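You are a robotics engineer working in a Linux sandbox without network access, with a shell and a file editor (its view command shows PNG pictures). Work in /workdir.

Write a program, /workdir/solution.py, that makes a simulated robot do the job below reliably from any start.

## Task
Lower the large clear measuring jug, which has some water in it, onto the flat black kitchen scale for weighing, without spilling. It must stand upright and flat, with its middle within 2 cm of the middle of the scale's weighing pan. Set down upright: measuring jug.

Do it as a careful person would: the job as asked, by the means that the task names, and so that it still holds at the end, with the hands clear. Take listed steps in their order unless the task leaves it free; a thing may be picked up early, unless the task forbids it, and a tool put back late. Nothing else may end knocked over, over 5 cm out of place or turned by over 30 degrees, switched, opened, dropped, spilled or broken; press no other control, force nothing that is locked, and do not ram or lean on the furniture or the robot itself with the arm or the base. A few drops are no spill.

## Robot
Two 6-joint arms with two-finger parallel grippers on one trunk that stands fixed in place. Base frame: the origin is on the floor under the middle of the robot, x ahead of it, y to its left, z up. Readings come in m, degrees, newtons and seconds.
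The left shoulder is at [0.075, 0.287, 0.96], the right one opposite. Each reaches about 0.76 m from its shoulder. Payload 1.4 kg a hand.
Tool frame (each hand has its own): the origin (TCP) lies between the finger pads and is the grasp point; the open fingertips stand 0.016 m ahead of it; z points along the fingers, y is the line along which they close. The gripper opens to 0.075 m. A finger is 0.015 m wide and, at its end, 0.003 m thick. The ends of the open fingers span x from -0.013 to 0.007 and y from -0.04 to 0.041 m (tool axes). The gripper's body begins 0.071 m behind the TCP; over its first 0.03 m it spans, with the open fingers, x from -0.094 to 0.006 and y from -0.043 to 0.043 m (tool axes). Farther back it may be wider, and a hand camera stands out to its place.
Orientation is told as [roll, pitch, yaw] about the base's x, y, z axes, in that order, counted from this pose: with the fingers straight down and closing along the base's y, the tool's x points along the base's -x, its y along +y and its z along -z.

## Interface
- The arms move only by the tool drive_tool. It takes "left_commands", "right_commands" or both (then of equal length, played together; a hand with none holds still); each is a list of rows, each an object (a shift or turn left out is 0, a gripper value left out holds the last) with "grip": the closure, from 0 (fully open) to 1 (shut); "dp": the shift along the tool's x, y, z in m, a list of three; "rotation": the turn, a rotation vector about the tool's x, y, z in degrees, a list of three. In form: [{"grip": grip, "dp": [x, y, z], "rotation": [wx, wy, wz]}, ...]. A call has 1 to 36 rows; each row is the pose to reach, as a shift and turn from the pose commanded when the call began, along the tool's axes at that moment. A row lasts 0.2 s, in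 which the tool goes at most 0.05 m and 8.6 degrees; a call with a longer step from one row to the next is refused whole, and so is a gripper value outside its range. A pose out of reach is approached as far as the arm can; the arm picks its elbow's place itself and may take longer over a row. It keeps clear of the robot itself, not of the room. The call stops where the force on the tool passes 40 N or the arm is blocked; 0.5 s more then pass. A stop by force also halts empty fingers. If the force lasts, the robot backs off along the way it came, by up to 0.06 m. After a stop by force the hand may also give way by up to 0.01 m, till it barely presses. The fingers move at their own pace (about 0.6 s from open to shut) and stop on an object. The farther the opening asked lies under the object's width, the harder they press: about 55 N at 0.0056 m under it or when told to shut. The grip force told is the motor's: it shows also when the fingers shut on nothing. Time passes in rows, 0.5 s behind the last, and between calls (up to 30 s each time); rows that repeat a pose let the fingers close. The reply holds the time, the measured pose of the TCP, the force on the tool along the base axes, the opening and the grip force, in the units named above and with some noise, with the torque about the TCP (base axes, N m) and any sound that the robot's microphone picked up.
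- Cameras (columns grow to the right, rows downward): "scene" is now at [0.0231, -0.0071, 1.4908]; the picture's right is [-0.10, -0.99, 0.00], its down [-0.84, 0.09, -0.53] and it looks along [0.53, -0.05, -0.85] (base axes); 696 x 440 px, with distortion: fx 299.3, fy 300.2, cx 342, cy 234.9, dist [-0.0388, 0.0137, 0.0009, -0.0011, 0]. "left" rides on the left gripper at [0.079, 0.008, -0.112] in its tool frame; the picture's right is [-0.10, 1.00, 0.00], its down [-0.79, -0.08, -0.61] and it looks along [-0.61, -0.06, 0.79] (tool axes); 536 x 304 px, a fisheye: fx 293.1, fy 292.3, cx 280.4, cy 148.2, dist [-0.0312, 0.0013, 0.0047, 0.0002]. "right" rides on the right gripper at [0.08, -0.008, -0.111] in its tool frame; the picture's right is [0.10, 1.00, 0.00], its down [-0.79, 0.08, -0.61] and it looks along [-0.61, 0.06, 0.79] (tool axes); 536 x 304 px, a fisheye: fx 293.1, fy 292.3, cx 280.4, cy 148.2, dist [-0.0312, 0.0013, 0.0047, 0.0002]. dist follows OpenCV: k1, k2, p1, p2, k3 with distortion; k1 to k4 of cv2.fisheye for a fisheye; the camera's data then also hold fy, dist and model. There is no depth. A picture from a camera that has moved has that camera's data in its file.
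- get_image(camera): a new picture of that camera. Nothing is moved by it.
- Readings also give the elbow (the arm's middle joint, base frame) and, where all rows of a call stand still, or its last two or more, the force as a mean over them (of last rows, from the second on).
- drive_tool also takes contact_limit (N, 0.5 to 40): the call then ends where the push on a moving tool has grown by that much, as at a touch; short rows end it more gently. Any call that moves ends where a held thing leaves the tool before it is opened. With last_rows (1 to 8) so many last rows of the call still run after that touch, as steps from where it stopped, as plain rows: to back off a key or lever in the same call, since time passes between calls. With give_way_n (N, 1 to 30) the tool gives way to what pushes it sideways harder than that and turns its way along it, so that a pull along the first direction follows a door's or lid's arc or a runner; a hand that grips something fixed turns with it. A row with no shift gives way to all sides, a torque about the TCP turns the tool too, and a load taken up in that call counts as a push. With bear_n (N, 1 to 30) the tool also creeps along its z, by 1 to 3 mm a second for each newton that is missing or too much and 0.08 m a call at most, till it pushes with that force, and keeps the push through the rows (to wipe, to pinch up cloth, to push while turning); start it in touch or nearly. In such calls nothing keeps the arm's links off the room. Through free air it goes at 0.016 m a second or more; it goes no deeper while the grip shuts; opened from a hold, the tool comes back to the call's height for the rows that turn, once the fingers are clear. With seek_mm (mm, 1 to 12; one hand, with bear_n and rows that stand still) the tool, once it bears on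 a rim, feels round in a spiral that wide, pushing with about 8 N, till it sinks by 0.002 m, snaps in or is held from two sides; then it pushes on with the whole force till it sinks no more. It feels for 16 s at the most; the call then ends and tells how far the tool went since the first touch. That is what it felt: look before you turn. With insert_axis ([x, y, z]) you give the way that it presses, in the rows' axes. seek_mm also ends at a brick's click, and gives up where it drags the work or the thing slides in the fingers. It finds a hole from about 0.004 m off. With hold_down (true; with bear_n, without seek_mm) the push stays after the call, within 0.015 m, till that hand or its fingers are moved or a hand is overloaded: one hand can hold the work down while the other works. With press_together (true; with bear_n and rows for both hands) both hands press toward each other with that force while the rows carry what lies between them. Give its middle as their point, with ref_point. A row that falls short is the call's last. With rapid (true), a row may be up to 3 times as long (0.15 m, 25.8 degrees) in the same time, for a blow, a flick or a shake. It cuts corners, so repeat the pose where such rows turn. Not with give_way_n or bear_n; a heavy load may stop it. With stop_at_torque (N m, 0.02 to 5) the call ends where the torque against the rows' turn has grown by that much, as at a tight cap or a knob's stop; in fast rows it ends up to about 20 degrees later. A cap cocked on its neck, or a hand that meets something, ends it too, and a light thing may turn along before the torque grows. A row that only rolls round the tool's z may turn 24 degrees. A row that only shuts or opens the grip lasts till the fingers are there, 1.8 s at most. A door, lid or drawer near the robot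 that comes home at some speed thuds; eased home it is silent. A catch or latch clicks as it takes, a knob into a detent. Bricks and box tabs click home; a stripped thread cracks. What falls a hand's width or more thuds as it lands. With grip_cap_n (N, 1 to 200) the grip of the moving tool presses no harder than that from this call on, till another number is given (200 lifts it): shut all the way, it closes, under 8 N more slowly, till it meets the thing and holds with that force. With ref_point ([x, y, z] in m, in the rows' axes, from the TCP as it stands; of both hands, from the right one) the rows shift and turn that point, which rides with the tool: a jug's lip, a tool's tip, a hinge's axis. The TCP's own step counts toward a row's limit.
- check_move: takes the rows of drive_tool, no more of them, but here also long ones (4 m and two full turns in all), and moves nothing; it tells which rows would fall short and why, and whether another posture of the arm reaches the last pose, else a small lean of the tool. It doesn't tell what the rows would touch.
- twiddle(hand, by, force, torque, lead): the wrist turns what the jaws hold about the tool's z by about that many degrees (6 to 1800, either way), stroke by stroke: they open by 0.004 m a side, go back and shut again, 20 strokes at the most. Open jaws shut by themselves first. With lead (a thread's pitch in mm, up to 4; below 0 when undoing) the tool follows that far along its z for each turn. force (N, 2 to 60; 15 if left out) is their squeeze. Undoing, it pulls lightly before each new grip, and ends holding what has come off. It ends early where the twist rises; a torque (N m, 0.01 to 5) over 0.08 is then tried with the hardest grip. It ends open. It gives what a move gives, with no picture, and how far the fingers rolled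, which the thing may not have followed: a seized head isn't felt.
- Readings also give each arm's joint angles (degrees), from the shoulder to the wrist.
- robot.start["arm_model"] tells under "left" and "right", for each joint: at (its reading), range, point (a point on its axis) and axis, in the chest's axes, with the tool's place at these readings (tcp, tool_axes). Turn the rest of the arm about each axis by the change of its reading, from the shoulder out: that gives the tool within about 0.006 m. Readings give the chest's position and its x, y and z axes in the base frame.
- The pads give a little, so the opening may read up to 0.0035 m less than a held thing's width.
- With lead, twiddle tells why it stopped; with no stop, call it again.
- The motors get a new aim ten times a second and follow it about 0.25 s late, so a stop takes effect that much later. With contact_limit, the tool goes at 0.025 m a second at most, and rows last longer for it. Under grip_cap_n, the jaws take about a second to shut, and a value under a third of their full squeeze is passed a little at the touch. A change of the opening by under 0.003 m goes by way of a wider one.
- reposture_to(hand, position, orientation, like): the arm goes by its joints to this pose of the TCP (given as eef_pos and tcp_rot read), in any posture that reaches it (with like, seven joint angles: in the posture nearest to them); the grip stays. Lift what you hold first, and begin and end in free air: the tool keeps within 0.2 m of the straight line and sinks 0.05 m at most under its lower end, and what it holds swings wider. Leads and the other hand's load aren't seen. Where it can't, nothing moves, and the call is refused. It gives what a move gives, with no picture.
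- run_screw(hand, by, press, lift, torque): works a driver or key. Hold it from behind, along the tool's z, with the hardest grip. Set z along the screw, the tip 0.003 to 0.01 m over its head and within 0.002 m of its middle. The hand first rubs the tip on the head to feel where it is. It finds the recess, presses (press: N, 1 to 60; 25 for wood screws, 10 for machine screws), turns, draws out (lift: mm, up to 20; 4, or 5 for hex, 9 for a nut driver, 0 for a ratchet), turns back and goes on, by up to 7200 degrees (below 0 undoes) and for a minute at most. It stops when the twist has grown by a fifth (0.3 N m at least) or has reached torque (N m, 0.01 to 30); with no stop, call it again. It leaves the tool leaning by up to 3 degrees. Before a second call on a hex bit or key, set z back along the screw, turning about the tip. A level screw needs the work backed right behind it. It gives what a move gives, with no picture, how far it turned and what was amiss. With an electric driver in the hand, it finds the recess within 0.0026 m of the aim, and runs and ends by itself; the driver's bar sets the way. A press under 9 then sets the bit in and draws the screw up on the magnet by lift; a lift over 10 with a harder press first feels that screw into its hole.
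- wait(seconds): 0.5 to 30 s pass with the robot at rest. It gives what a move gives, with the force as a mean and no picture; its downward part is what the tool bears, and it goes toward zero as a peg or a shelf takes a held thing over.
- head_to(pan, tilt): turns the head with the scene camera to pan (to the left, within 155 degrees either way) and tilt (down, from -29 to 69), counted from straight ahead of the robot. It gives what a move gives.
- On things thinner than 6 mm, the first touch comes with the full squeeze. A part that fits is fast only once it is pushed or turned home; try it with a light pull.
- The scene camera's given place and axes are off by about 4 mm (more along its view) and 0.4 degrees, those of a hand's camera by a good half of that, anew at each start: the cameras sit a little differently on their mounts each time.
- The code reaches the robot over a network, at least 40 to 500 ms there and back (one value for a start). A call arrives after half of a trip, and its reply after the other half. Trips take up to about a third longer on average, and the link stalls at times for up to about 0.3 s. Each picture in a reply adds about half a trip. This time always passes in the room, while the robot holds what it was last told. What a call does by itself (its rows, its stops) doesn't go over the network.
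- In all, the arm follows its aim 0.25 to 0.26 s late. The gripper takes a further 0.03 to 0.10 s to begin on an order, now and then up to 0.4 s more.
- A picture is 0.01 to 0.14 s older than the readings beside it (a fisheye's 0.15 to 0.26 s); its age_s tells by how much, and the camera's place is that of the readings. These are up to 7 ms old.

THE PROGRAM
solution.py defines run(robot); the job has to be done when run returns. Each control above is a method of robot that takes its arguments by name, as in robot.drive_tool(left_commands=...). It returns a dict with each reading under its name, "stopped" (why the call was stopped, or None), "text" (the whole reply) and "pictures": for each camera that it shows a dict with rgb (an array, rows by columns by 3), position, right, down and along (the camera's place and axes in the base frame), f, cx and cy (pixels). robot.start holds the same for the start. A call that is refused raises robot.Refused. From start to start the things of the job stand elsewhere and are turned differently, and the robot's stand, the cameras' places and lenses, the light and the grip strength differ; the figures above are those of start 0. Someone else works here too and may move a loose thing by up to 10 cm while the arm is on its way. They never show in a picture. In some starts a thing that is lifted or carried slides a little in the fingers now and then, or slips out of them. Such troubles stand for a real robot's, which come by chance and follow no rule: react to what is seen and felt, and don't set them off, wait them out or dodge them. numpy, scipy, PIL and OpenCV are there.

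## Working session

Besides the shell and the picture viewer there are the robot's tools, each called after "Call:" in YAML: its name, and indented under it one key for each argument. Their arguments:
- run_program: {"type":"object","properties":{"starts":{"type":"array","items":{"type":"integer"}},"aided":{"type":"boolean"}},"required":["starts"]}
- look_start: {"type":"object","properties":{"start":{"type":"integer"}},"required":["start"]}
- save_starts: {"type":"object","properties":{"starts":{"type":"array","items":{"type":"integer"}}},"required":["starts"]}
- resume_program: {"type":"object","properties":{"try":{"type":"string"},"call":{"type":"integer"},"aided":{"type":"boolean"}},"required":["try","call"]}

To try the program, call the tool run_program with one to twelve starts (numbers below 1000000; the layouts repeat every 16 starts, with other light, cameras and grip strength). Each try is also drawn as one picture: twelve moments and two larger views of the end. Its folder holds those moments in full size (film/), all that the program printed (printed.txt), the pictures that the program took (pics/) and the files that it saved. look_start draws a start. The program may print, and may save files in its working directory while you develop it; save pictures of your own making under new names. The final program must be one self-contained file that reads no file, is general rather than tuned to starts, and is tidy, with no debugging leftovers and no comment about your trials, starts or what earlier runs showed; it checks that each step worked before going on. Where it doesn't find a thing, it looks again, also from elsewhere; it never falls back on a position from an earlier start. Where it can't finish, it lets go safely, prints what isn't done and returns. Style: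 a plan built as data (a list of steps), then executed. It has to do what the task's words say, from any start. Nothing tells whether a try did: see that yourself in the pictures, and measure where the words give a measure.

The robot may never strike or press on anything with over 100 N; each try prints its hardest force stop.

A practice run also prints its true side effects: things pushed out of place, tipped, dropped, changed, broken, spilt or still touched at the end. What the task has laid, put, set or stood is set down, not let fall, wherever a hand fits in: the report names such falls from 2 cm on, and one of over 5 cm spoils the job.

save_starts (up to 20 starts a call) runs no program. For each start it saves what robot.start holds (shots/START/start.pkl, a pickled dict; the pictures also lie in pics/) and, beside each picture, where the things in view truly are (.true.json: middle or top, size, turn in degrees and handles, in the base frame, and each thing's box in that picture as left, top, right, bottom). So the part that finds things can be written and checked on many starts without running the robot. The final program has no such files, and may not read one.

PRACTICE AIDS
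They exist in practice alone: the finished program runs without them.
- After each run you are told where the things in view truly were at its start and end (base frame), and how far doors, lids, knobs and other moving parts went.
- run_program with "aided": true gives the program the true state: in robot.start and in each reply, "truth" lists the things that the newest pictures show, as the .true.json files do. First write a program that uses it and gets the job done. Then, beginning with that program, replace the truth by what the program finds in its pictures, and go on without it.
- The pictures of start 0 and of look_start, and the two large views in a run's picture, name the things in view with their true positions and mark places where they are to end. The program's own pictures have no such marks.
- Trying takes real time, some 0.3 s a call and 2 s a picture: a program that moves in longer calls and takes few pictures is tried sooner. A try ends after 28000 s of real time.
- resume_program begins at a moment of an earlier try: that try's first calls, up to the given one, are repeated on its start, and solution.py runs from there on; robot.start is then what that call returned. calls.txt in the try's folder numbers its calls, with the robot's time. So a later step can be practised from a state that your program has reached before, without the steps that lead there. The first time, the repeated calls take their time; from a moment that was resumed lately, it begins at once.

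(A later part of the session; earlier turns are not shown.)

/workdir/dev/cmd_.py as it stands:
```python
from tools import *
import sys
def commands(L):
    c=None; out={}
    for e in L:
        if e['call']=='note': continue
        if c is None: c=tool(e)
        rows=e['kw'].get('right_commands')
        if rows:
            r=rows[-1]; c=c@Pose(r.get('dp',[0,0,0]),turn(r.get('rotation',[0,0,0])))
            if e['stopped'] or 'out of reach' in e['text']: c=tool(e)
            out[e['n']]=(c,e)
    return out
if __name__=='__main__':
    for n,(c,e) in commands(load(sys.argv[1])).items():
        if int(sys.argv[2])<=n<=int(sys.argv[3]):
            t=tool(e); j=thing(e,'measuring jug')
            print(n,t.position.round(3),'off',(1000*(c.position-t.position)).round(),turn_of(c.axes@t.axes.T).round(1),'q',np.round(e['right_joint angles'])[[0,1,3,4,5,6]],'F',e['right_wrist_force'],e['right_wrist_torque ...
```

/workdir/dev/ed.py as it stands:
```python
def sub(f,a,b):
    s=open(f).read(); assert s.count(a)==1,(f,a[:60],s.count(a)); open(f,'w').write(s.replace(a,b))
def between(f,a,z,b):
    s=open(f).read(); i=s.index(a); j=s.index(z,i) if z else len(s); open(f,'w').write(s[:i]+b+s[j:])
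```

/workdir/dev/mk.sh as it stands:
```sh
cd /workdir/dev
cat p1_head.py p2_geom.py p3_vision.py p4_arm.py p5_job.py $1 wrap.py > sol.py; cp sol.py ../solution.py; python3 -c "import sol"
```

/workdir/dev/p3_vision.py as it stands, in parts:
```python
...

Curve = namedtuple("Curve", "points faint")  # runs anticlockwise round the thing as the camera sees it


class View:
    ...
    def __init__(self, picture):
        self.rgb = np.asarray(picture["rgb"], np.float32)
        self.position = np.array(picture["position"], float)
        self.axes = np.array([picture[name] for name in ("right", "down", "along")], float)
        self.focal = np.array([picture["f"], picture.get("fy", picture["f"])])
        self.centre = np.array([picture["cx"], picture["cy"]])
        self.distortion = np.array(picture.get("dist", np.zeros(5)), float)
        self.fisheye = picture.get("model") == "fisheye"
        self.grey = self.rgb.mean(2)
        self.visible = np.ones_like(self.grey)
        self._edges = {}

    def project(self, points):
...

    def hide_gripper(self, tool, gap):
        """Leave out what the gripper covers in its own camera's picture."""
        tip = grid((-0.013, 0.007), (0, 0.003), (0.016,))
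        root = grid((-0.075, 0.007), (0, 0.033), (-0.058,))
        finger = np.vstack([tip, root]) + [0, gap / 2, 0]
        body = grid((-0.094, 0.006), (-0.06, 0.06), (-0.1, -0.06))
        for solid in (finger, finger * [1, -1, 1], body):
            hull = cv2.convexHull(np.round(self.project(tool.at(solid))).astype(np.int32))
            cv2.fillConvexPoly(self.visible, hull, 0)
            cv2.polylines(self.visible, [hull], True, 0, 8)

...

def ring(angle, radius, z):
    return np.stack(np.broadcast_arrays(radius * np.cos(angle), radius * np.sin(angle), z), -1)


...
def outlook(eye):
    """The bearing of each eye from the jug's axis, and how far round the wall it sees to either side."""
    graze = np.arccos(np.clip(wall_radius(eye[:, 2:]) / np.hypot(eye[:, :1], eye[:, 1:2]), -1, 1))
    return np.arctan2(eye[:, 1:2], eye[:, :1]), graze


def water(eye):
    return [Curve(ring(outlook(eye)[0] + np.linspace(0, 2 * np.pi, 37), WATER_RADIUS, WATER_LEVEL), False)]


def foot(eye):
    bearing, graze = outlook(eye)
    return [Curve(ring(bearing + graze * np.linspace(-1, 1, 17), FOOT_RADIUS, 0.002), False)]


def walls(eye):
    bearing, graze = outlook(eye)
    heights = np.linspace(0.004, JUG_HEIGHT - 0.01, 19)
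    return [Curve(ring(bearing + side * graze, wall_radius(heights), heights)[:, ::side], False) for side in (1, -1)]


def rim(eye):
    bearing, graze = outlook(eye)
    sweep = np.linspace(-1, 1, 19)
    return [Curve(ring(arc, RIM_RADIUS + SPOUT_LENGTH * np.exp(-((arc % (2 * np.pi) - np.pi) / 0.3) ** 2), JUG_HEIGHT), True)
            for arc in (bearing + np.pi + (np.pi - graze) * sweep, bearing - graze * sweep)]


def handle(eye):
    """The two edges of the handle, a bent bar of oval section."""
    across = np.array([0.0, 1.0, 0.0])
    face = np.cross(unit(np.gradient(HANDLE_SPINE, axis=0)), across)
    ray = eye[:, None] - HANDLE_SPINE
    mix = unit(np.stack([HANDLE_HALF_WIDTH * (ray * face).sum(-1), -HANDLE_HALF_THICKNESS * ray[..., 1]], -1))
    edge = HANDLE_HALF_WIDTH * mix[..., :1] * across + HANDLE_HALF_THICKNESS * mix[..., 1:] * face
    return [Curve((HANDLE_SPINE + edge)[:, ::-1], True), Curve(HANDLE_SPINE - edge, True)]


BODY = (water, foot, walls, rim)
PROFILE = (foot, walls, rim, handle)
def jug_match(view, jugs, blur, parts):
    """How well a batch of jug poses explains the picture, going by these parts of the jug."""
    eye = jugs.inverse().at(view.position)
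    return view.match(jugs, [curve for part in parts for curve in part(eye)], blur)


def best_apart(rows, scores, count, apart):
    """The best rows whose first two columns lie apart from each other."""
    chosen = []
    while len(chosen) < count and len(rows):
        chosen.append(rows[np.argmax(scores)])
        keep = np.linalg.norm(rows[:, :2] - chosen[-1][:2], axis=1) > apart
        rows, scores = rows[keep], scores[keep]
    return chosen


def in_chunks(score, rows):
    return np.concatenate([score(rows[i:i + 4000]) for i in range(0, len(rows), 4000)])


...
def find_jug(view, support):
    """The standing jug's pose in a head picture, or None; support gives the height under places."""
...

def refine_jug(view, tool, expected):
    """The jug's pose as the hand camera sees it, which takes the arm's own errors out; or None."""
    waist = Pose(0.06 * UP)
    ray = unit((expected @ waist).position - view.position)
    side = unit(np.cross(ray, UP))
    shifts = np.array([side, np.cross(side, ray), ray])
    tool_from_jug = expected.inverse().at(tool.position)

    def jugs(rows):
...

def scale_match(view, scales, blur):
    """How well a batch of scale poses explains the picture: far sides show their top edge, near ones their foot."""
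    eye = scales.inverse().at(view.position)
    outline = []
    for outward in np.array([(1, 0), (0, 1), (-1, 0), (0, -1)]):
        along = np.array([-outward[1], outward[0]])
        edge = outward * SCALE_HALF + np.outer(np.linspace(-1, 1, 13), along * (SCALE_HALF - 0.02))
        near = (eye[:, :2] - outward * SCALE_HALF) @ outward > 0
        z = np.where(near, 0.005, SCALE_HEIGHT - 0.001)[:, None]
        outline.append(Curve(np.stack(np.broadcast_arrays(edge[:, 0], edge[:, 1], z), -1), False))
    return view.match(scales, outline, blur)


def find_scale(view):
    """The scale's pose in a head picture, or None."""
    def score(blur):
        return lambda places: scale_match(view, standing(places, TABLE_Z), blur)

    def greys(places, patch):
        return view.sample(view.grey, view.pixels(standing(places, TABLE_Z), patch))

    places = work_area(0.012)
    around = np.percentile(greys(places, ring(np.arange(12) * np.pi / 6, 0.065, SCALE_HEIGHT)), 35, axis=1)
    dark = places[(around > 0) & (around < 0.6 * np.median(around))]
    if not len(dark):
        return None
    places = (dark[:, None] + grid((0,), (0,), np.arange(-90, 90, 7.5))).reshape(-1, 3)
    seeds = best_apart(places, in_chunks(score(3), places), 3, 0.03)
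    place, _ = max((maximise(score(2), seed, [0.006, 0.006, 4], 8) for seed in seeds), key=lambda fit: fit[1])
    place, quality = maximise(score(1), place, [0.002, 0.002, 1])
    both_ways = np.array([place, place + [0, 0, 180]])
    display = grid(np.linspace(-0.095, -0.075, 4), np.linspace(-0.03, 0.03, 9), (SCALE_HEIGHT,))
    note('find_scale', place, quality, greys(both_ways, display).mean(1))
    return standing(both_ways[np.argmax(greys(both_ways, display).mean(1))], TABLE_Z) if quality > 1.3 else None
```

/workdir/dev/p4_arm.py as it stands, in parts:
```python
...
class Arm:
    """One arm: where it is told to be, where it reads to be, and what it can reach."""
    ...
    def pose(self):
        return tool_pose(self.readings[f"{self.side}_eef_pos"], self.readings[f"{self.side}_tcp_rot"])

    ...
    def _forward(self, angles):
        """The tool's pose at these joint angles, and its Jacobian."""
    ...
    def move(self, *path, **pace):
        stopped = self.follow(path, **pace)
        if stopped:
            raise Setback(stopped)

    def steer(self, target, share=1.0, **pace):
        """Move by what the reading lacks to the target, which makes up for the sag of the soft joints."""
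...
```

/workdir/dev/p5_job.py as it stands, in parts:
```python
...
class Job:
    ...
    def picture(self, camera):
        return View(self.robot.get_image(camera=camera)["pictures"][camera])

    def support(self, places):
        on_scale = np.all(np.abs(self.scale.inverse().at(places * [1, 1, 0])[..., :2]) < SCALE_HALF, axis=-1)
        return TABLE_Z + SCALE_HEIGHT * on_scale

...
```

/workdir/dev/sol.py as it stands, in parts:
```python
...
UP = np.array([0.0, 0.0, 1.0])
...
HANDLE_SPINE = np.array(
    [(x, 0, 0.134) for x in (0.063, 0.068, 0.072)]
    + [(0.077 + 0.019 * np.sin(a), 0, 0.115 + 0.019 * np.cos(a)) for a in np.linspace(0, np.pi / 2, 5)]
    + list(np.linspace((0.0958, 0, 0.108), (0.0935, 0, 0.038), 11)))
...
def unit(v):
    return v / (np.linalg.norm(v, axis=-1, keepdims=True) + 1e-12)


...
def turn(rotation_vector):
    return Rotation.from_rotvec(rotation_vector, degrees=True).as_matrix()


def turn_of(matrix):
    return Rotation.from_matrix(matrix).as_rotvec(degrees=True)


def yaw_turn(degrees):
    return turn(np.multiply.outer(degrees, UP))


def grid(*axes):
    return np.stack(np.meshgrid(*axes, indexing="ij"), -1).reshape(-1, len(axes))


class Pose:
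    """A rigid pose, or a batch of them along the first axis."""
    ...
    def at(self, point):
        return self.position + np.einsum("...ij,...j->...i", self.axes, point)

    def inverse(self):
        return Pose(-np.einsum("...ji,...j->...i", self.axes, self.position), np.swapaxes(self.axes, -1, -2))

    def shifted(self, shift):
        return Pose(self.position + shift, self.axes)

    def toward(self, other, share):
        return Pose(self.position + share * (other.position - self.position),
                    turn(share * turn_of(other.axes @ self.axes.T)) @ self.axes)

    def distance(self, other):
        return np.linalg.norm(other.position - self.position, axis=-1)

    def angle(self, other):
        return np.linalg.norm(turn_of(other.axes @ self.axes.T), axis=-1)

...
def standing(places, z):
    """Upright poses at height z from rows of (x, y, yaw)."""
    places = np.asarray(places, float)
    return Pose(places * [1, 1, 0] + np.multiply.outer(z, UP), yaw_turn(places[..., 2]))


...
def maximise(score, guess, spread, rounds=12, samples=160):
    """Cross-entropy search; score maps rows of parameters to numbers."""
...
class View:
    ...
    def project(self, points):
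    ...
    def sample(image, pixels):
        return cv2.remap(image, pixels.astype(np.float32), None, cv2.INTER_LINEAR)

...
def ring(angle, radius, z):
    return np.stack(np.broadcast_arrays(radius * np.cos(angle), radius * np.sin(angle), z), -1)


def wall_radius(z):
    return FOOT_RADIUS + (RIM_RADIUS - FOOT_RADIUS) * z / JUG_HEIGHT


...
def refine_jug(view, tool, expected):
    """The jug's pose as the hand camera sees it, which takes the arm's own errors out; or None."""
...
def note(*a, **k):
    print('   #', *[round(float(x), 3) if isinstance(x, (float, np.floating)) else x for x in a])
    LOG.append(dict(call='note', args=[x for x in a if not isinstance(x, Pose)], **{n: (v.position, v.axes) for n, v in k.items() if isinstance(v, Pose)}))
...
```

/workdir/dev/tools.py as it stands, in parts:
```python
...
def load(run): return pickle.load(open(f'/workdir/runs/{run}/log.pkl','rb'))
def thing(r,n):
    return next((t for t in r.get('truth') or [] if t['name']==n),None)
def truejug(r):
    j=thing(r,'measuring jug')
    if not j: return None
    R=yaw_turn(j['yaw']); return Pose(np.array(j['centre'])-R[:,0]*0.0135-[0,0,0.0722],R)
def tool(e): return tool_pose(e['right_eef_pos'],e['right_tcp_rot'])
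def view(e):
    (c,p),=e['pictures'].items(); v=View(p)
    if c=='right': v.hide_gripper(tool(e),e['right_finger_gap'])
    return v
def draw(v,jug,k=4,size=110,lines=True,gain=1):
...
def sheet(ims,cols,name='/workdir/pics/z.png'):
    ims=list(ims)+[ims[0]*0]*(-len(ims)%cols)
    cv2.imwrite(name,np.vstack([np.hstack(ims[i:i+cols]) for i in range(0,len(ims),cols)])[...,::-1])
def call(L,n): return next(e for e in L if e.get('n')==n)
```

```bash
cd /workdir/dev; cat > /workdir/solution.py <<'E'
import numpy as np
def run(robot):
    def go(dp,rot,n):
        r=robot.drive_tool(right_commands=[{"dp":(np.array(dp)*min(1,(i+1)/n)).tolist(),"rotation":(np.array(rot)*min(1,(i+1)/n)).tolist()} for i in range(n+1)])
        j=[t for t in r["truth"] if "jug" in t["name"]][0]
        print(dp,rot,r["time"],r["right_eef_pos"],r["right_joint angles"][4:],r["right_wrist_force"][2],j["centre"][2],j["tilt"],(r["stopped"] or "")[:18])
        return r["stopped"]
    for a in [([0,0,0],[0,-1.5,0.8],2)]*4+[([-0.019,0,-0.003],[0,0,0],4),([0.019,0,0.003],[0,0,0],4),([-0.03,0,-0.005],[0,0,0],3)]:
        if go(*a): break
E
```

```text
(no output)
```

Call:
resume_program:
  try: "012_start4"
  call: 26
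  aided: true

```text
start 4: the program ran to its end; ended at 52 s after 7 calls; force stops 0; side effects: jug is still touched; picture: runs/014_start4/film.png
truly, at the start (base frame, m): measuring jug middle [0.653, -0.098, 0.852], turned -90.0 degrees; kitchen scale pan top [0.698, 0.13, 0.798], turned -90.0 degrees; kitchen scale tare button middle [0.594, 0.075, 0.799], slid to -0.0 (shut 0.0, open 0.002); kitchen scale middle [0.68, 0.13, 0.789], turned -90.0 degrees
truly, at the end (base frame, m): measuring jug middle [0.651, -0.105, 0.892], turned -85.0 degrees; kitchen scale pan top [0.698, 0.13, 0.798], turned -90.0 degrees; wax pick middle [0.837, -0.187, 0.79], turned 99.0 degrees; kitchen scale tare button middle [0.594, 0.075, 0.799], slid to -0.0 (shut 0.0, open 0.002); ribbon bow middle [0.934, -0.203, 0.789], turned to -4.5 degrees (shut -9.0, open 60.0); christmas card middle [0.928, -0.262, 0.786], turned -103.0 degrees; ribbon bow middle [0.938, -0.233, 0.792], turned to 0.0 degrees (shut -4.0, open 60.0); card front middle [0.929, -0.263, 0.788], turned to -0.0 degrees (shut 0.0, open 172.0); feathery paper snowflake middle [0.887, -0.382, 0.786], turned -72.0 degrees; kitchen scale middle [0.68, 0.13, 0.789], turned -90.0 degrees; pick cap middle [0.891, -0.43, 0.791], turned 69.0 degrees; tweezer grip middle [0.936, -0.396, 0.796], turned to -0.0 degrees (shut 0.0, open 4.0); tweezers middle [0.938, -0.389, 0.791], turned -99.0 degrees; paper star middle [0.84, -0.49, 0.786], turned -73.0 degrees; nozzle cap middle [0.978, -0.347, 0.811], turned -10.0 degrees; glue bottle middle [0.98, -0.419, 0.811], turned 0.0 degrees
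truly, parts that move: kitchen scale tare button slides from 0 (shut) to 2 (open) mm: -0 at the start, -0 to -0 on the way, -0 at the end; ribbon bow turns from -9 (shut) to 60 (open) degrees: -4.5 at the start, -4.5 to -4.5 on the way, -4.5 at the end; card front turns from 0 (shut) to 172 (open) degrees: -0 at the start, -0 to -0 on the way, -0 at the end; ribbon bow turns from -4 (shut) to 60 (open) degrees: 0 at the start, 0 to 0 on the way, 0 at the end; tweezer grip turns from 0 (shut) to 4 (open) degrees: -0 at the start, -0 to -0 on the way, -0 at the end
[0, 0, 0] [0, -1.5, 0.8] 41.4 [0.6527, -0.1829, 0.9029] [-43.6, 105.8, 0.0] -5.2 0.864 5 
[0, 0, 0] [0, -1.5, 0.8] 42.8 [0.6539, -0.1824, 0.9076] [-45.7, 106.2, 0.0] -3.0 0.869 4 
[0, 0, 0] [0, -1.5, 0.8] 44.3 [0.6541, -0.183, 0.9115] [-48.3, 106.2, 0.2] -2.5 0.874 3 
[0, 0, 0] [0, -1.5, 0.8] 45.9 [0.6555, -0.1821, 0.911] [-51.6, 106.3, 0.7] -3.6 0.874 3 
[-0.019, 0, -0.003] [0, 0, 0] 47.7 [0.6508, -0.1843, 0.9158] [-50.0, 106.2, 0.7] -6.5 0.878 3 
[0.019, 0, 0.003] [0, 0, 0] 49.6 [0.6509, -0.1831, 0.9029] [-51.3, 106.2, 0.7] -1.9 0.866 3 
[-0.03, 0, -0.005] [0, 0, 0] 51.3 [0.6503, -0.1835, 0.9297] [-48.5, 106.2, 0.7] -6.9 0.892 3
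```

```bash
cd /workdir/dev; python3 - <<'E'
from cmd_ import *
L=load('012_start4'); C=commands(L); c=C[26][0]; g=tool(call(L,21))
open('e5.py','w').write(f'''

def run(robot):
    arm=Arm(robot,'right'); arm.command=Pose({c.position.tolist()},{c.axes.tolist()})
    G=Pose({g.position.tolist()},{g.axes.tolist()}).shifted(0.036*UP)
    E=Pose(G.position+[0.05,0.228,0],yaw_turn(4)@G.axes)
    def show(t): print(t,arm.pose.position.round(3),(1000*(arm.command.position-arm.pose.position)).round(),round(float(arm.command.angle(arm.pose)),1))
    try:
        for i in range(3): arm.steer(G,0.5,speed=0.04,rest=0); show('lift')
        for i in range(9): arm.steer(G.toward(E,(i+1)/9),speed=0.08,rest=0); show('carry')
        for n in (3,4,5,8,14): arm.move(arm.command,rest=n-1); show(f'still{{n}}')
        for n in (2,3,4,5,8): arm.move(arm.command.shifted(0.002*n*UP*0.99),speed=0.01,rest=0); show(f'up{{n}}')
    except Setback as e: print('SETBACK',e); show('end')
''')
E
sh mk.sh e5.py
```

```text
(no output)
```

Call:
resume_program:
  try: "012_start4"
  call: 26
  aided: true

```text
start 4: the program ran to its end; ended at 43 s after 2 calls; force stops 0; side effects: jug is still touched; picture: runs/015_start4/film.png
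truly, at the start (base frame, m): measuring jug middle [0.653, -0.098, 0.852], turned -90.0 degrees; kitchen scale pan top [0.698, 0.13, 0.798], turned -90.0 degrees; kitchen scale tare button middle [0.594, 0.075, 0.799], slid to -0.0 (shut 0.0, open 0.002); kitchen scale middle [0.68, 0.13, 0.789], turned -90.0 degrees
truly, at the end (base frame, m): measuring jug middle [0.647, -0.106, 0.859], turned -85.0 degrees; kitchen scale pan top [0.698, 0.13, 0.798], turned -90.0 degrees; wax pick middle [0.837, -0.187, 0.79], turned 99.0 degrees; kitchen scale tare button middle [0.594, 0.075, 0.799], slid to -0.0 (shut 0.0, open 0.002); ribbon bow middle [0.934, -0.203, 0.789], turned to -4.5 degrees (shut -9.0, open 60.0); christmas card middle [0.928, -0.262, 0.786], turned -103.0 degrees; card front middle [0.929, -0.263, 0.788], turned to -0.0 degrees (shut 0.0, open 172.0); ribbon bow middle [0.938, -0.233, 0.792], turned to 0.0 degrees (shut -4.0, open 60.0); kitchen scale middle [0.68, 0.13, 0.789], turned -90.0 degrees; pick cap middle [0.891, -0.43, 0.791], turned 69.0 degrees; tweezer grip middle [0.936, -0.396, 0.796], turned to -0.0 degrees (shut 0.0, open 4.0); tweezers middle [0.938, -0.389, 0.791], turned -99.0 degrees; nozzle cap middle [0.978, -0.347, 0.811], turned -10.0 degrees; glue bottle middle [0.98, -0.419, 0.811], turned 0.0 degrees; pointed paper snowflake middle [0.858, -0.53, 0.786], turned -82.0 degrees; sequin box middle [1.027, -0.383, 0.791], turned -92.0 degrees
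truly, parts that move: kitchen scale tare button slides from 0 (shut) to 2 (open) mm: -0 at the start, -0 to -0 on the way, -0 at the end; ribbon bow turns from -9 (shut) to 60 (open) degrees: -4.5 at the start, -4.5 to -4.5 on the way, -4.5 at the end; card front turns from 0 (shut) to 172 (open) degrees: -0 at the start, -0 to -0 on the way, -0 at the end; ribbon bow turns from -4 (shut) to 60 (open) degrees: 0 at the start, 0 to 0 on the way, 0 at the end; tweezer grip turns from 0 (shut) to 4 (open) degrees: -0 at the start, -0 to -0 on the way, -0 at the end
lift [ 0.652 -0.182  0.901] [16.  6. 68.] 11.9
SETBACK stopped in row 2 (right hand): the arm was blocked; the commanded pose is now the measured one
end [ 0.65  -0.183  0.896] [0. 0. 0.] 0.0
```

```bash
cd /workdir/dev; sh mk.sh; cat > t10.py <<'E'
from cmd_ import *
def mk(start):
    class R: pass
    R.start=pickle.load(open(f'../shots/{start%16}/start.pkl','rb')); return Arm(R,'right')
def jerr(arm,e,c):
    q=np.array(e['right_joint angles']); t0,J0=arm._forward(q); t=tool(e)
    target=Pose(t0.position+c.position-t.position,c.axes@t.axes.T@t0.axes); a=q.copy(); w=np.array([1,1,1,.2,.2,.2])
    for _ in range(30):
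        tl,J=arm._forward(a); er=w*np.r_[target.position-tl.position,np.radians(turn_of(target.axes@tl.axes.T))]; J=w[:,None]*J; J[:,2]=0
        a+=np.degrees(J.T@np.linalg.solve(J@J.T+1e-6*np.eye(6),er))
    return q,a-q,J0
if __name__=='__main__':
  np.set_printoptions(precision=1)
  for run,lo,hi in (('012_start4',15,26),('012_start13',23,49),('009_start4',36,56)):
    arm=mk(int(run.split('start')[1])); last=None
    for n,(c,e) in commands(load(run)).items():
        q,d,J=jerr(arm,e,c)
        if lo<=n<=hi:
            W=np.r_[e['right_wrist_force'],e['right_wrist_torque']]; k=[1,3,4,6]
            print(n,'dq',(q-last)[k],'err',d[k],'tau',(J.T@W)[k],'lever',(J[2,k]*1000).round(),'norm',round(1000*c.distance(tool(e))))
        last=q
E
python3 t10.py
```

```text
15 dq [ 4.6 -9.7  5.2 -0.1] err [ 0.8 -1.   0.7 -0.2] tau [-0.5  0.9  0.   0. ] lever [-580. -395. -224.   -1.] norm 5
16 dq [ 0.5 -1.3  1.2  0. ] err [ 0.7 -0.9  0.2 -0.2] tau [-0.5  0.7 -0.   0. ] lever [-584. -397. -224.   -1.] norm 4
17 dq [ 0.  -0.6  0.7  0. ] err [ 0.6 -0.4 -0.8 -0.2] tau [1.1 1.7 0.6 0. ] lever [-586. -400. -224.   -1.] norm 3
20 dq [ 0.1  0.  -0.1 -0.2] err [ 0.6 -0.4 -0.7 -0.1] tau [-0.4  0.3 -0.   0. ] lever [-586. -399. -224.   -1.] norm 2
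21 dq [ 0.   0.  -0.1  0.2] err [ 0.5 -0.4 -0.5 -0.2] tau [-0.5  0.5  0.   0. ] lever [-586. -400. -224.   -1.] norm 2
24 dq [-2.1 -0.4  4.7 -0.1] err [-1.6 -0.5 -0.5 -0.1] tau [2.5 1.6 0.7 0.1] lever [-584. -404. -221.   -1.] norm 23
25 dq [-1.8 -0.1  3.9 -0.6] err [-2.3 -0.9 -3.2  0.6] tau [ 1.6  0.1  0.3 -0.1] lever [-580. -406. -218.   -2.] norm 43
26 dq [-0.3 -0.1  0.1 -0.4] err [-2.8 -1.5 -5.2  1.5] tau [ 3.9  2.4  1.4 -0.2] lever [-581. -408. -218.   -3.] norm 62
23 dq [-2.5 -0.7  6.5 -0.6] err [-1.7 -0.5 -0.8  0.4] tau [ 1.8  1.1  0.5 -0.1] lever [-512. -366. -200.   -1.] norm 22
24 dq [-2.   0.   3.7 -1. ] err [-2.4 -1.  -4.   1.9] tau [ 3.1  1.8  1.  -0.4] lever [-507. -369. -197.   -2.] norm 46
25 dq [-0.6 -0.1 -1.4  0.3] err [-2.5 -1.6 -5.2  2.9] tau [ 3.2  2.3  1.3 -0.4] lever [-512. -376. -202.   -2.] norm 57
26 dq [-0.5 -0.5 -1.   1. ] err [-2.5 -1.6 -5.7  3. ] tau [ 3.3  2.4  1.3 -0.4] lever [-517. -383. -206.   -2.] norm 59
27 dq [-0.3  0.  -0.3  0.5] err [-2.4 -1.5 -5.9  2.8] tau [ 3.2  2.4  1.3 -0.4] lever [-518. -385. -207.   -1.] norm 59
30 dq [-0.4  0.5 -1.5  1.1] err [-2.7 -1.  -5.2  2.5] tau [ 3.2  1.7  1.  -0.5] lever [-521. -389. -211.   -2.] norm 55
31 dq [-0.1  0.3  0.6  1. ] err [-2.5 -1.2 -5.2  2.8] tau [ 3.4  2.   1.2 -0.4] lever [-519. -388. -210.   -2.] norm 54
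34 dq [ 0.1 -1.7  0.9  2.3] err [-1.1 -1.8 -5.5  2.8] tau [ 2.5  3.   1.4 -0.5] lever [-525. -394. -211.   -2.] norm 48
35 dq [ 3.  -3.6  1.4  1.8] err [-0.8 -2.  -5.5  2.7] tau [ 2.5  3.2  1.5 -0.6] lever [-536. -393. -209.   -2.] norm 48
38 dq [ 3.2 -5.   2.2  1.5] err [-1.  -2.3 -5.2  2.6] tau [ 2.5  3.4  1.6 -0.5] lever [-551. -396. -206.   -2.] norm 51
39 dq [ 3.4 -6.8  3.7  1.2] err [-1.1 -2.  -5.7  2.7] tau [ 2.4  3.1  1.5 -0.6] lever [-570. -403. -204.   -2.] norm 52
42 dq [ 3.8 -7.   3.3  1.5] err [-1.1 -2.3 -5.3  2.7] tau [ 2.3  3.   1.5 -0.6] lever [-590. -409. -202.   -2.] norm 53
43 dq [  5.  -10.    5.6   1.3] err [-0.9 -2.5 -5.6  2.6] tau [ 3.   3.8  1.9 -0.6] lever [-614. -417. -198.   -2.] norm 54
46 dq [ 1.8 -0.1 -2.2  0.3] err [-0.8 -1.3 -6.5  2.7] tau [ 1.4  1.   0.6 -0.5] lever [-617. -414. -199.   -2.] norm 47
47 dq [ 0.5  1.  -3.   0.3] err [-0.7 -0.9 -5.1  2.5] tau [ 3.   2.9  1.5 -0.5] lever [-618. -414. -202.   -1.] norm 36
48 dq [ 0.   0.1  0.  -0.1] err [-0.6 -0.4 -1.4  1.3] tau [ 1.5  0.7  0.4 -0.2] lever [-617. -414. -202.   -1.] norm 16
49 dq [ 0.  -0.2  0.5 -0.2] err [-0.3  0.2  1.6  0.1] tau [ 0.3 -0.4 -0.2  0. ] lever [-617. -413. -201.   -1.] norm 5
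36 dq [-0.2 -2.3  4.8 -0.3] err [-1.8 -0.4 -0.7  0.9] tau [ 2.5  1.7  0.5 -0.1] lever [-549. -346. -101.   -2.] norm 23
37 dq [-0.4 -0.8  2.7  0.5] err [-2.8 -1.1 -2.3  0.9] tau [ 2.5  0.8 -0.3 -0.3] lever [-545. -343.  -96.   -0.] norm 43
38 dq [-0.5 -1.1  0.3  0.4] err [-3.2 -0.9 -4.1  0.7] tau [ 3.4  2.1  0.6 -0.1] lever [-548. -348. -100.   -1.] norm 52
39 dq [-1.   0.5 -2.5  0.5] err [-2.9 -1.4 -3.2  0.2] tau [ 3.   0.7 -0.4 -0.3] lever [-554. -357. -109.   -3.] norm 52
40 dq [ 0.   0.   0.5 -0.4] err [-2.9 -1.5 -3.4  0.1] tau [ 3.7  2.2  0.6 -0.1] lever [-552. -354. -106.   -2.] norm 53
43 dq [ -2.    4.9 -11.7  11.1] err [-3.4 -0.2 -5.4  0.6] tau [ 3.2  0.6 -0.4 -0.3] lever [-570. -379. -134.   -3.] norm 54
44 dq [-0.5  2.2 -7.   9.1] err [-2.5 -1.2 -6.2  0.3] tau [ 2.4  0.7  0.  -0.2] lever [-590. -401. -157.   -3.] norm 58
47 dq [ 2.7 -4.2 -3.4  6.7] err [-1.4 -2.3 -6.3  0.5] tau [3.7 4.  2.3 0.1] lever [-621. -423. -178.   -4.] norm 58
48 dq [  6.3 -10.5   1.5   6.1] err [-1.  -2.4 -6.1  0.7] tau [4.1 4.3 2.5 0.1] lever [-655. -439. -191.   -4.] norm 56
51 dq [ 10.3 -19.    7.1   5.8] err [-0.8 -2.8 -5.1  0.4] tau [3.8 4.7 3.5 0. ] lever [-689. -449. -197.   -4.] norm 54
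54 dq [ 0.   0.  -0.3  1.4] err [-1.5 -1.5 -5.1  0.1] tau [ 1.4 -1.  -1.5 -0.1] lever [-689. -450. -197.   -3.] norm 51
55 dq [ 0.   0.3 -0.3  0. ] err [-2.3 -0.1 -5.1  0.1] tau [3.3 2.8 1.6 0.1] lever [-689. -450. -197.   -3.] norm 50
56 dq [-0.9  2.4 -1.9  0. ] err [-2.1 -1.5 -2.8  0. ] tau [3.1 1.3 0.2 0. ] lever [-688. -450. -198.   -3.] norm 49
```

```bash
cd /workdir/dev; cat > t11.py <<'E'
from tools import *
sol.note=lambda *a,**k:None
ims=[]
az=np.radians(np.arange(-125,-45,0.2)); zs=np.arange(0.15,0,-0.0002)
for run in ('011_start9','012_start13','012_start4'):
    L=load(run); e=[e for e in L if e['call']=='get_image' and 'right' in e['pictures']][0]
    v=view(e); j=refine_jug(v,tool(e),truejug(e))
    P=ring(az[None],wall_radius(zs)[:,None]+0.0012,zs[:,None])
    im=v.sample(v.rgb,v.project(j.at(P))); im=((im-110)*1.8+128).clip(0,255).astype('u1')
    for a in range(-120,-45,10):
        for z in np.arange(0.01,0.15,0.01): cv2.circle(im,(int((a+125)*5),int(round((0.15-z)/0.0002))),3 if a==-90 and round(z*100)%5==0 else 1,(0,0,255),-1)
    ims.append(im)
    if run=='011_start9':
        xs=np.arange(400)*0.0002+0.04
        P=np.stack(np.broadcast_arrays(xs[None],0,zs[:,None]),-1)
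        h=((v.sample(v.rgb,v.project(j.at(P)))-120)*3+128).clip(0,255).astype('u1')
        for x in np.arange(0.04,0.12,0.01):
            for z in np.arange(0.01,0.15,0.01): cv2.circle(h,(int(round((x-.04)/.0002)),int(round((0.15-z)/0.0002))),3 if round(x*100)==10 and round(z*100)%5==0 else 1,(0,0,255),-1)
        for p in HANDLE_SPINE: cv2.circle(h,(int(round((p[0]-.04)/.0002)),int(round((0.15-p[2])/0.0002))),2,(255,0,0),-1)
sheet(ims+[h],4)
E
python3 t11.py
```

```text
(no output)
```

View /workdir/pics/z.png

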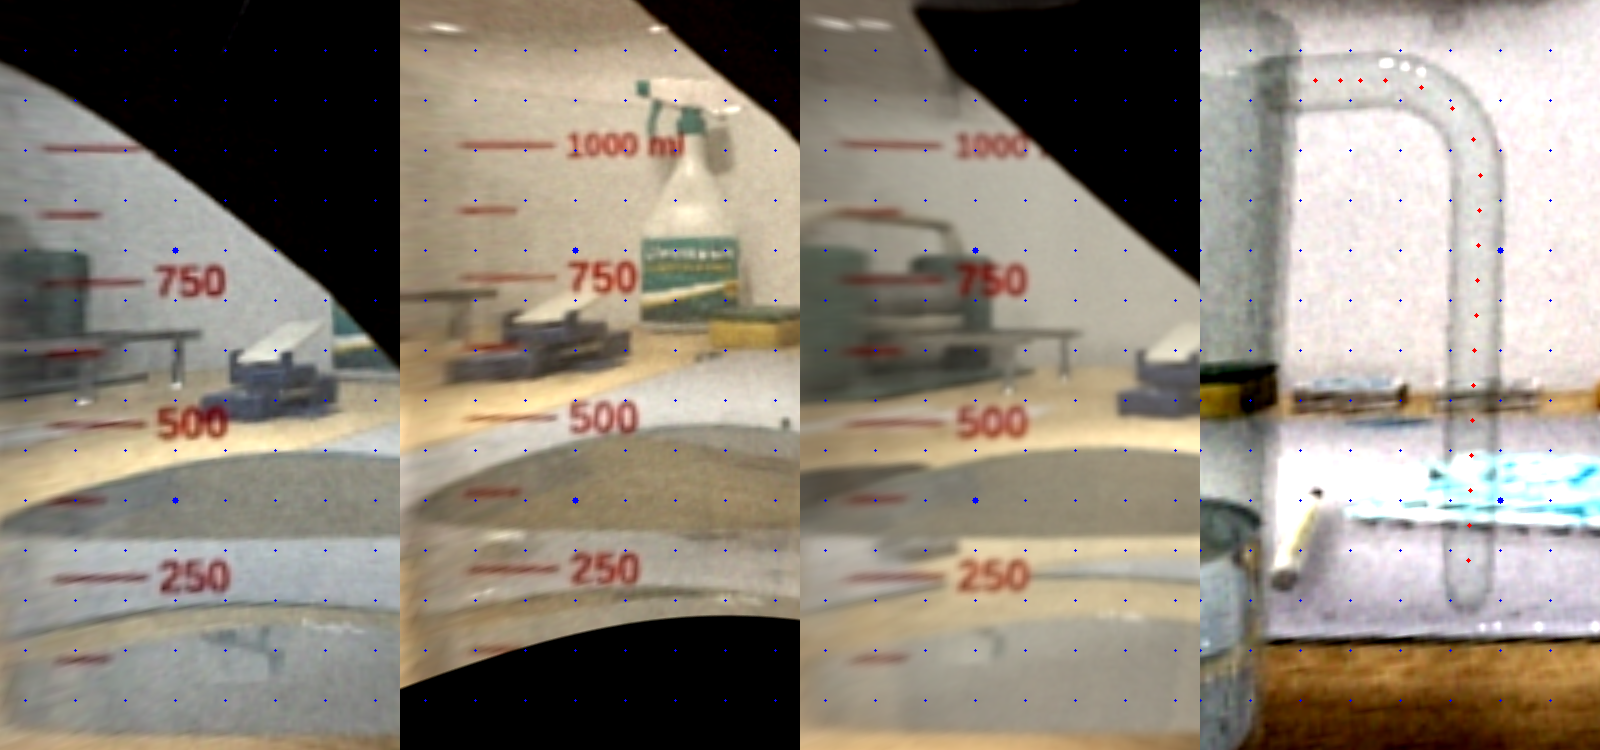

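```bash
cd /workdir/dev; cat > t12.py <<'E'
from tools import *
sol.note=lambda *a,**k:None
ims=[[],[]]
for run in ('012_start13','012_start1','012_start10','009_start4'):
    L=load(run); S=[e for e in L if e['call']=='get_image' and 'scene' in e['pictures']]
    for i,e in enumerate(S[-2:]):
        ims[i].append(draw(view(e),truejug(e).shifted([-0.04,0,-0.02]),3,130,False))
sheet(ims[0]+ims[1],4)
E
python3 t12.py
```

```text
(no output)
```

View /workdir/pics/z.png

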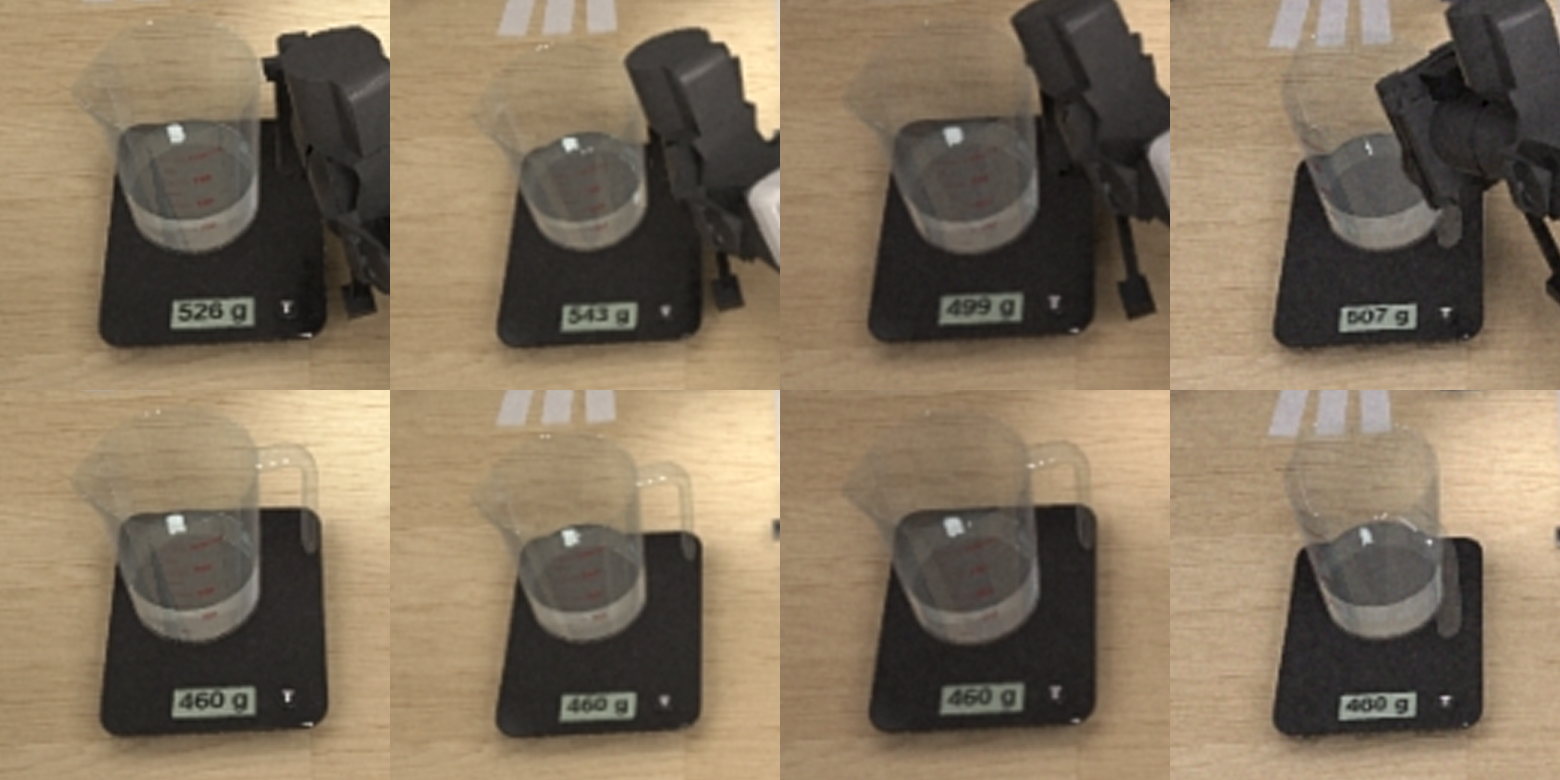

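```bash
cd /workdir/dev; cat > p1_head.py <<'E'
"""Stand the measuring jug on the middle of the kitchen scale's pan.

The head camera finds jug and scale by fitting their outlines to its picture.
The right hand puts one finger through the handle and pinches it from the side,
so that the pads' faces, not their friction, keep the jug level. It carries the
jug just high enough to clear the scale and lowers it onto the pan.
"""

from collections import namedtuple

import cv2
import numpy as np
from scipy.spatial.transform import Rotation

UP = np.array([0.0, 0.0, 1.0])
TABLE_Z = 0.78
WORK_AREA = ((0.34, 0.92), (-0.62, 0.50))

# The jug's frame: origin in the middle of its foot, x toward the handle, z up.
JUG_HEIGHT = 0.145
FOOT_RADIUS = 0.0488
RIM_RADIUS = 0.0583
SPOUT_LENGTH = 0.0115
WATER_LEVEL = 0.042
WATER_RADIUS = 0.052
HANDLE_HALF_WIDTH = 0.0118
HANDLE_HALF_THICKNESS = 0.0055
HANDLE_SPINE = np.array(
    [(x, 0, 0.134) for x in (0.063, 0.068, 0.072)]
    + [(0.077 + 0.019 * np.sin(a), 0, 0.115 + 0.019 * np.cos(a)) for a in np.linspace(0, np.pi / 2, 5)]
    + list(np.linspace((0.0958, 0, 0.108), (0.0935, 0, 0.038), 11)))
NUMBERED_MARKS = (0.0345, 0.0652, 0.094, 0.1208)  # heights of the red graduation
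PLAIN_MARKS = (0.018, 0.050, 0.0795, 0.1075)
JUG_MIDDLES = np.array([(0, 0, 0), (0.0135, 0, 0)])  # of the body alone, and of the body with its handle

# The scale's frame: origin in the middle of its underside, x away from the display.
SCALE_HALF = np.array([0.110, 0.085])
SCALE_HEIGHT = 0.018
PAN_MIDDLE = np.array([0.018, 0.0, SCALE_HEIGHT])
E
cat > /tmp/e.py <<'E'
import sys; sys.path.insert(0,'/workdir/dev')
from ed import *
f='p3_vision.py'
sub(f,'''Curve = namedtuple("Curve", "points faint")  # runs anticlockwise round the thing as the camera sees it
''','''# An edge that runs anticlockwise round a thing as the camera sees it, with the darker side within.
# A clear one bounds clear plastic, which darkens a light backdrop but lightens a dark one.
Curve = namedtuple("Curve", "points clear faint", defaults=(True, False))
''')
sub(f,'''        self._edges = {}
''','''        self.backdrop = np.ones_like(self.grey)
        self._maps = {}
''')
between(f,"    def hide_gripper(","def ring(",'''    def paint(self, image, solid, value, border=1):
        hull = cv2.convexHull(np.round(self.project(solid)).astype(np.int32))
        cv2.fillConvexPoly(image, hull, value)
        cv2.polylines(image, [hull], True, 0, border)

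    def hide_gripper(self, tool, gap):
        """Leave out what the gripper covers in its own camera's picture."""
        tip = grid((-0.007, 0.007), (0, 0.003), (0.016,))
        root = grid((-0.06, 0.007), (0, 0.033), (-0.058,))
        finger = np.vstack([tip, root]) + [0, gap / 2, 0]
        body = grid((-0.094, 0.006), (-0.05, 0.05), (-0.1, -0.06))
        for solid in (finger, finger * [1, -1, 1], body):
            self.paint(self.visible, tool.at(solid), 0, border=8)

    def mark_scale(self, scale):
        """Note where the black scale is the backdrop."""
        self.paint(self.backdrop, scale.at(grid(*np.outer(SCALE_HALF, (-1, 1)), (0.005, SCALE_HEIGHT))), -1, border=4)

    def edges(self, blur, faint):
        """Gradients toward the darker, less red side, scaled by the local contrast.

        With faint, strong edges count for little: a single clear wall never makes them.
        """
        if (blur, faint) not in self._maps:
            log_rgb = np.log(cv2.GaussianBlur(self.rgb, (0, 0), blur) + 12)
            total = 0
            for mix, floor in (((-0.6, -0.4, 0), 0.02), ((-1, 0.8, 0.2), 0.011)):
                down, right = np.gradient(log_rgb @ np.float32(mix) * blur / floor)
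                energy = 1 + cv2.GaussianBlur(right ** 2 + down ** 2, (0, 0), 2 * blur)[..., None]
                total = total + np.dstack([right, down]) / (energy / 2 if faint else np.sqrt(energy))
            self._maps[blur, faint] = np.float32(total * self.visible[..., None])
        return self._maps[blur, faint]

    def red_print(self, blur):
        """Up to 1 on small things that are redder than their surroundings."""
        if blur not in self._maps:
            red = np.log(cv2.GaussianBlur(self.rgb, (0, 0), 0.7) + 12) @ np.float32([1, -1.7, 0.7])
            red = np.maximum(red - cv2.GaussianBlur(red, (0, 0), 12) - 0.04, 0) * self.visible
            self._maps[blur] = np.tanh(cv2.GaussianBlur(red, (0, 0), blur) * blur / 0.25)
        return self._maps[blur]

    def match(self, poses, outline, blur):
        """Mean edge strength along the curves of an outline, for each of a batch of poses."""
        strengths = []
        for curve in outline:
            pixels = self.pixels(poses, curve.points)
            along, middles = unit(np.diff(pixels, axis=1)), (pixels[:, 1:] + pixels[:, :-1]) / 2
            edge = self.sample(self.edges(blur, curve.faint), middles)
            sign = self.sample(self.backdrop, middles) if curve.clear else 1
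            strengths.append(sign * (edge[..., 0] * along[..., 1] - edge[..., 1] * along[..., 0]))
        return np.hstack(strengths).mean(1)


''')
s=open(f).read()
s=s.replace("WATER_RADIUS, WATER_LEVEL), False)","WATER_RADIUS, WATER_LEVEL), clear=False)").replace("FOOT_RADIUS, 0.002), False)","FOOT_RADIUS, 0.002))").replace("[:, ::side], False)","[:, ::side])")
s=s.replace("[:, ::-1], True), Curve(HANDLE_SPINE - edge, True)]","[:, ::-1], faint=True), Curve(HANDLE_SPINE - edge, faint=True)]")
open(f,'w').write(s)
between(f,"def rim(eye):","def handle(eye)",'''def rim(eye):
    bearing, graze = outlook(eye)
    sweep = np.linspace(-1, 1, 19)
    arcs = np.array([bearing + np.pi + (np.pi - graze) * sweep, bearing - graze * sweep])
    spout = SPOUT_LENGTH * np.exp(-((arcs % (2 * np.pi) - np.pi) / 0.3) ** 2)
    return [Curve(arc, faint=True) for arc in ring(arcs, RIM_RADIUS + spout, JUG_HEIGHT)]


''')
sub(f,"def best_apart(",'''def marks_match(view, jugs, blur):
    """How red the picture is where a batch of jug poses puts the graduation."""
    ticks = np.r_[-113:-96:2, -92:-80:2.2]
    degrees, z = np.vstack([grid(ticks, NUMBERED_MARKS), grid(ticks[:5], PLAIN_MARKS)]).T
    marks = ring(np.radians(degrees), wall_radius(z) + 0.001, z)
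    return view.sample(view.red_print(blur), view.pixels(jugs, marks)).mean(1)


def best_apart(''')
between(f,"def refine_jug(","def scale_match(",'''def follow_jug(view, expected):
    """The jug's pose in a head picture if it is near the expected one, else None; the handle may be hidden."""
    def score(blur):
        def rate(shifts):
            return jug_match(view, standing(shifts, 0) @ expected, blur, BODY)
        return rate

    shifts = grid(*[np.arange(-0.036, 0.037, 0.003)] * 2, (0,))
    shift, quality = maximise(score(1), shifts[np.argmax(score(1)(shifts))], [0.002, 0.002, 0], 6)
    note('follow', shift, quality)
    return expected.shifted(shift) if quality > 0.7 else None


def sight_jug(view, tool, expected, slack):
    """The jug's pose as the hand camera sees it, or None.

    slack tells how far it may well lie off the expected one: along the tool's axes (m), then about them (degrees).
    """
    def jugs(rows):
        return tool @ Pose(rows[:, :3], turn(rows[:, 3:])) @ tool.inverse() @ expected

    def score(blur):
        def rate(rows):
            poses, surprise = jugs(rows), ((rows / slack) ** 2).sum(1)
            return jug_match(view, poses, blur, PROFILE) + marks_match(view, poses, blur) - 0.012 * surprise
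        return rate

    rows = np.random.default_rng(0).normal(0, slack, (8000, 6))
    fits = []
    for row in rows[np.argsort(-in_chunks(score(3), rows))[:3]]:
        for blur, share in ((3, 0.4), (2, 0.25), (1.2, 0.15)):
            row, value = maximise(score(blur), row, share * slack, samples=240)
        fits.append((value, row))
    row = max(fits, key=lambda fit: fit[0])[1]
    jug = jugs(row[None])
    note('sight', row[:3], row[3:], marks_match(view, jug, 1.2)[0], jug_match(view, jug, 1.2, [handle])[0], jug=jug[0], expected=expected, tool=tool)
    return jug[0] if marks_match(view, jug, 1.2)[0] > 0.2 and jug_match(view, jug, 1.2, [walls, handle])[0] > 0.3 else None


''')
sub(f,"quality > 1.3","quality > 1.0")
E
python3 /tmp/e.py; sh mk.sh
cat > t13.py <<'E'
from tools import *
import sys,time
N=[]
sol.note=lambda *a,**k:N.append(a)
I=lambda v,k=1000:' '.join(f'{x*k:5.1f}' for x in v)
for run in sys.argv[1:]:
    L=load(run); S=[e for e in L if e['call']=='get_image' and 'scene' in e['pictures']]
    sc=find_scale(view(S[0])); pan=np.array(thing(S[0],'kitchen scale pan')['top']); pe=sc.at(PAN_MIDDLE)-pan
    class J: scale=sc
    print(run,'pan err',I(pe[:2]))
    for e in (S[2],S[-4],S[-3],S[-2],S[-1]):
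        v=view(e); v.mark_scale(sc); t=truejug(e); N.clear()
        if t is None: continue
        s2=find_scale(v); j=follow_jug(v,t)
        out=f"  {e['n']} z{t.position[2]:.3f} scale q{N[0][2]:.2f} {I(N[0][1][:2]-sc.position[:2])} | follow-pan {I((N[1][1]-pe)[:2])} q{N[1][2]:.2f}"
        if e is S[-1]:
            j=find_jug(v,lambda p:Job.support(J,p)); out+=f" | find {I(N[2][1][:2]-t.position[:2]-pe[:2])} {N[2][1][2]-t.yaw:.1f} {N[2][2]:.2f} {N[2][3]:.2f}"
        print(out)
E
python3 t13.py 012_start13 012_start1 012_start10 009_start4 009_start3 007_start0
```

```text
012_start13 pan err   8.7  -2.7
  8 z0.780 scale q1.85   0.2  -0.2 | follow-pan  -2.6  -2.8 q1.04
  41 z0.811 scale q1.79   0.0  -1.5 | follow-pan  -4.0   1.9 q1.19
  45 z0.809 scale q1.83   0.5   0.1 | follow-pan  -3.4   3.5 q0.77
  51 z0.799 scale q1.71  -1.2   0.2 | follow-pan  -4.2   3.3 q0.77
  60 z0.798 scale q1.99  -0.9   0.6 | follow-pan  -3.6   2.9 q0.78 | find  -3.8   2.2 -0.6 0.77 0.91
012_start1 pan err   4.5   0.6
  8 z0.780 scale q1.70   0.1  -0.1 | follow-pan  -6.5   0.2 q1.17
  36 z0.803 scale q1.60  -0.4  -4.6 | follow-pan  -7.7   1.3 q0.54
  39 z0.803 scale q1.54   1.0  -1.2 | follow-pan  -7.6   1.7 q0.74
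  47 z0.802 scale q1.50   1.4  -2.7 | follow-pan  -6.7   1.4 q0.82
  56 z0.798 scale q1.86   1.1  -0.1 | follow-pan  -6.6   1.2 q0.98 | find  -6.7   0.6 -0.4 0.98 1.10
012_start10 pan err  -5.3   1.7
  8 z0.780 scale q1.67  -0.5  -0.6 | follow-pan   9.4   2.4 q1.35
  43 z0.810 scale q1.59  11.8  -0.8 | follow-pan   6.4   3.4 q0.63
  46 z0.807 scale q1.60  12.0   1.5 | follow-pan   8.0   5.0 q0.78
  53 z0.799 scale q1.50  11.9   1.3 | follow-pan   7.4   4.7 q0.72
  62 z0.798 scale q1.72  12.9   3.5 | follow-pan   7.2   3.7 q0.81 | find   7.1   3.0 -0.8 0.81 0.98
009_start4 pan err  -2.4  -4.8
  8 z0.780 scale q1.67  -0.6  -4.1 | follow-pan   6.1  -1.7 q1.55
  50 z0.803 scale q1.59  12.2  -5.8 | follow-pan   5.2  -0.3 q0.72
  53 z0.803 scale q1.57  12.9  -4.5 | follow-pan   5.3  -0.4 q0.67
  62 z0.800 scale q1.56  12.5  -4.5 | follow-pan   5.2  -0.3 q0.68
  69 z0.798 scale q1.64  12.9  -0.0 | follow-pan   6.7  -1.1 q1.05 | find   6.9  -0.7 184.0 0.99 0.83
009_start3 pan err  -2.7  -6.4
  8 z0.780 scale q1.68  -0.6   2.8 | follow-pan   8.2   1.2 q1.73
  50 z0.804 scale q1.57  12.4  -3.6 | follow-pan   8.6   2.5 q0.63
  53 z0.804 scale q1.74  13.6  -1.9 | follow-pan   7.5   0.8 q0.69
  60 z0.799 scale q1.66  13.1  -1.4 | follow-pan   8.4   0.7 q0.72
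  67 z0.798 scale q1.85  12.6  -1.0 | follow-pan   8.7   1.1 q0.83 | find   9.0   1.5 166.1 0.75 0.78
007_start0 pan err   5.6  -3.3
  8 z0.780 scale q1.87   0.0   0.3 | follow-pan  -4.7   0.7 q1.66
  48 z0.810 scale q1.92  -0.6  -1.8 | follow-pan  -6.4   3.8 q0.59
  51 z0.805 scale q1.84   2.4  -0.6 | follow-pan  -7.9  -1.6 q0.61
  61 z0.801 scale q1.86   2.3  -0.8 | follow-pan  -5.9   0.9 q0.67
  68 z0.798 scale q1.97   1.4   1.2 | follow-pan  -4.8   1.3 q0.99 | find  -5.0   1.2 -0.2 0.99 0.59
```

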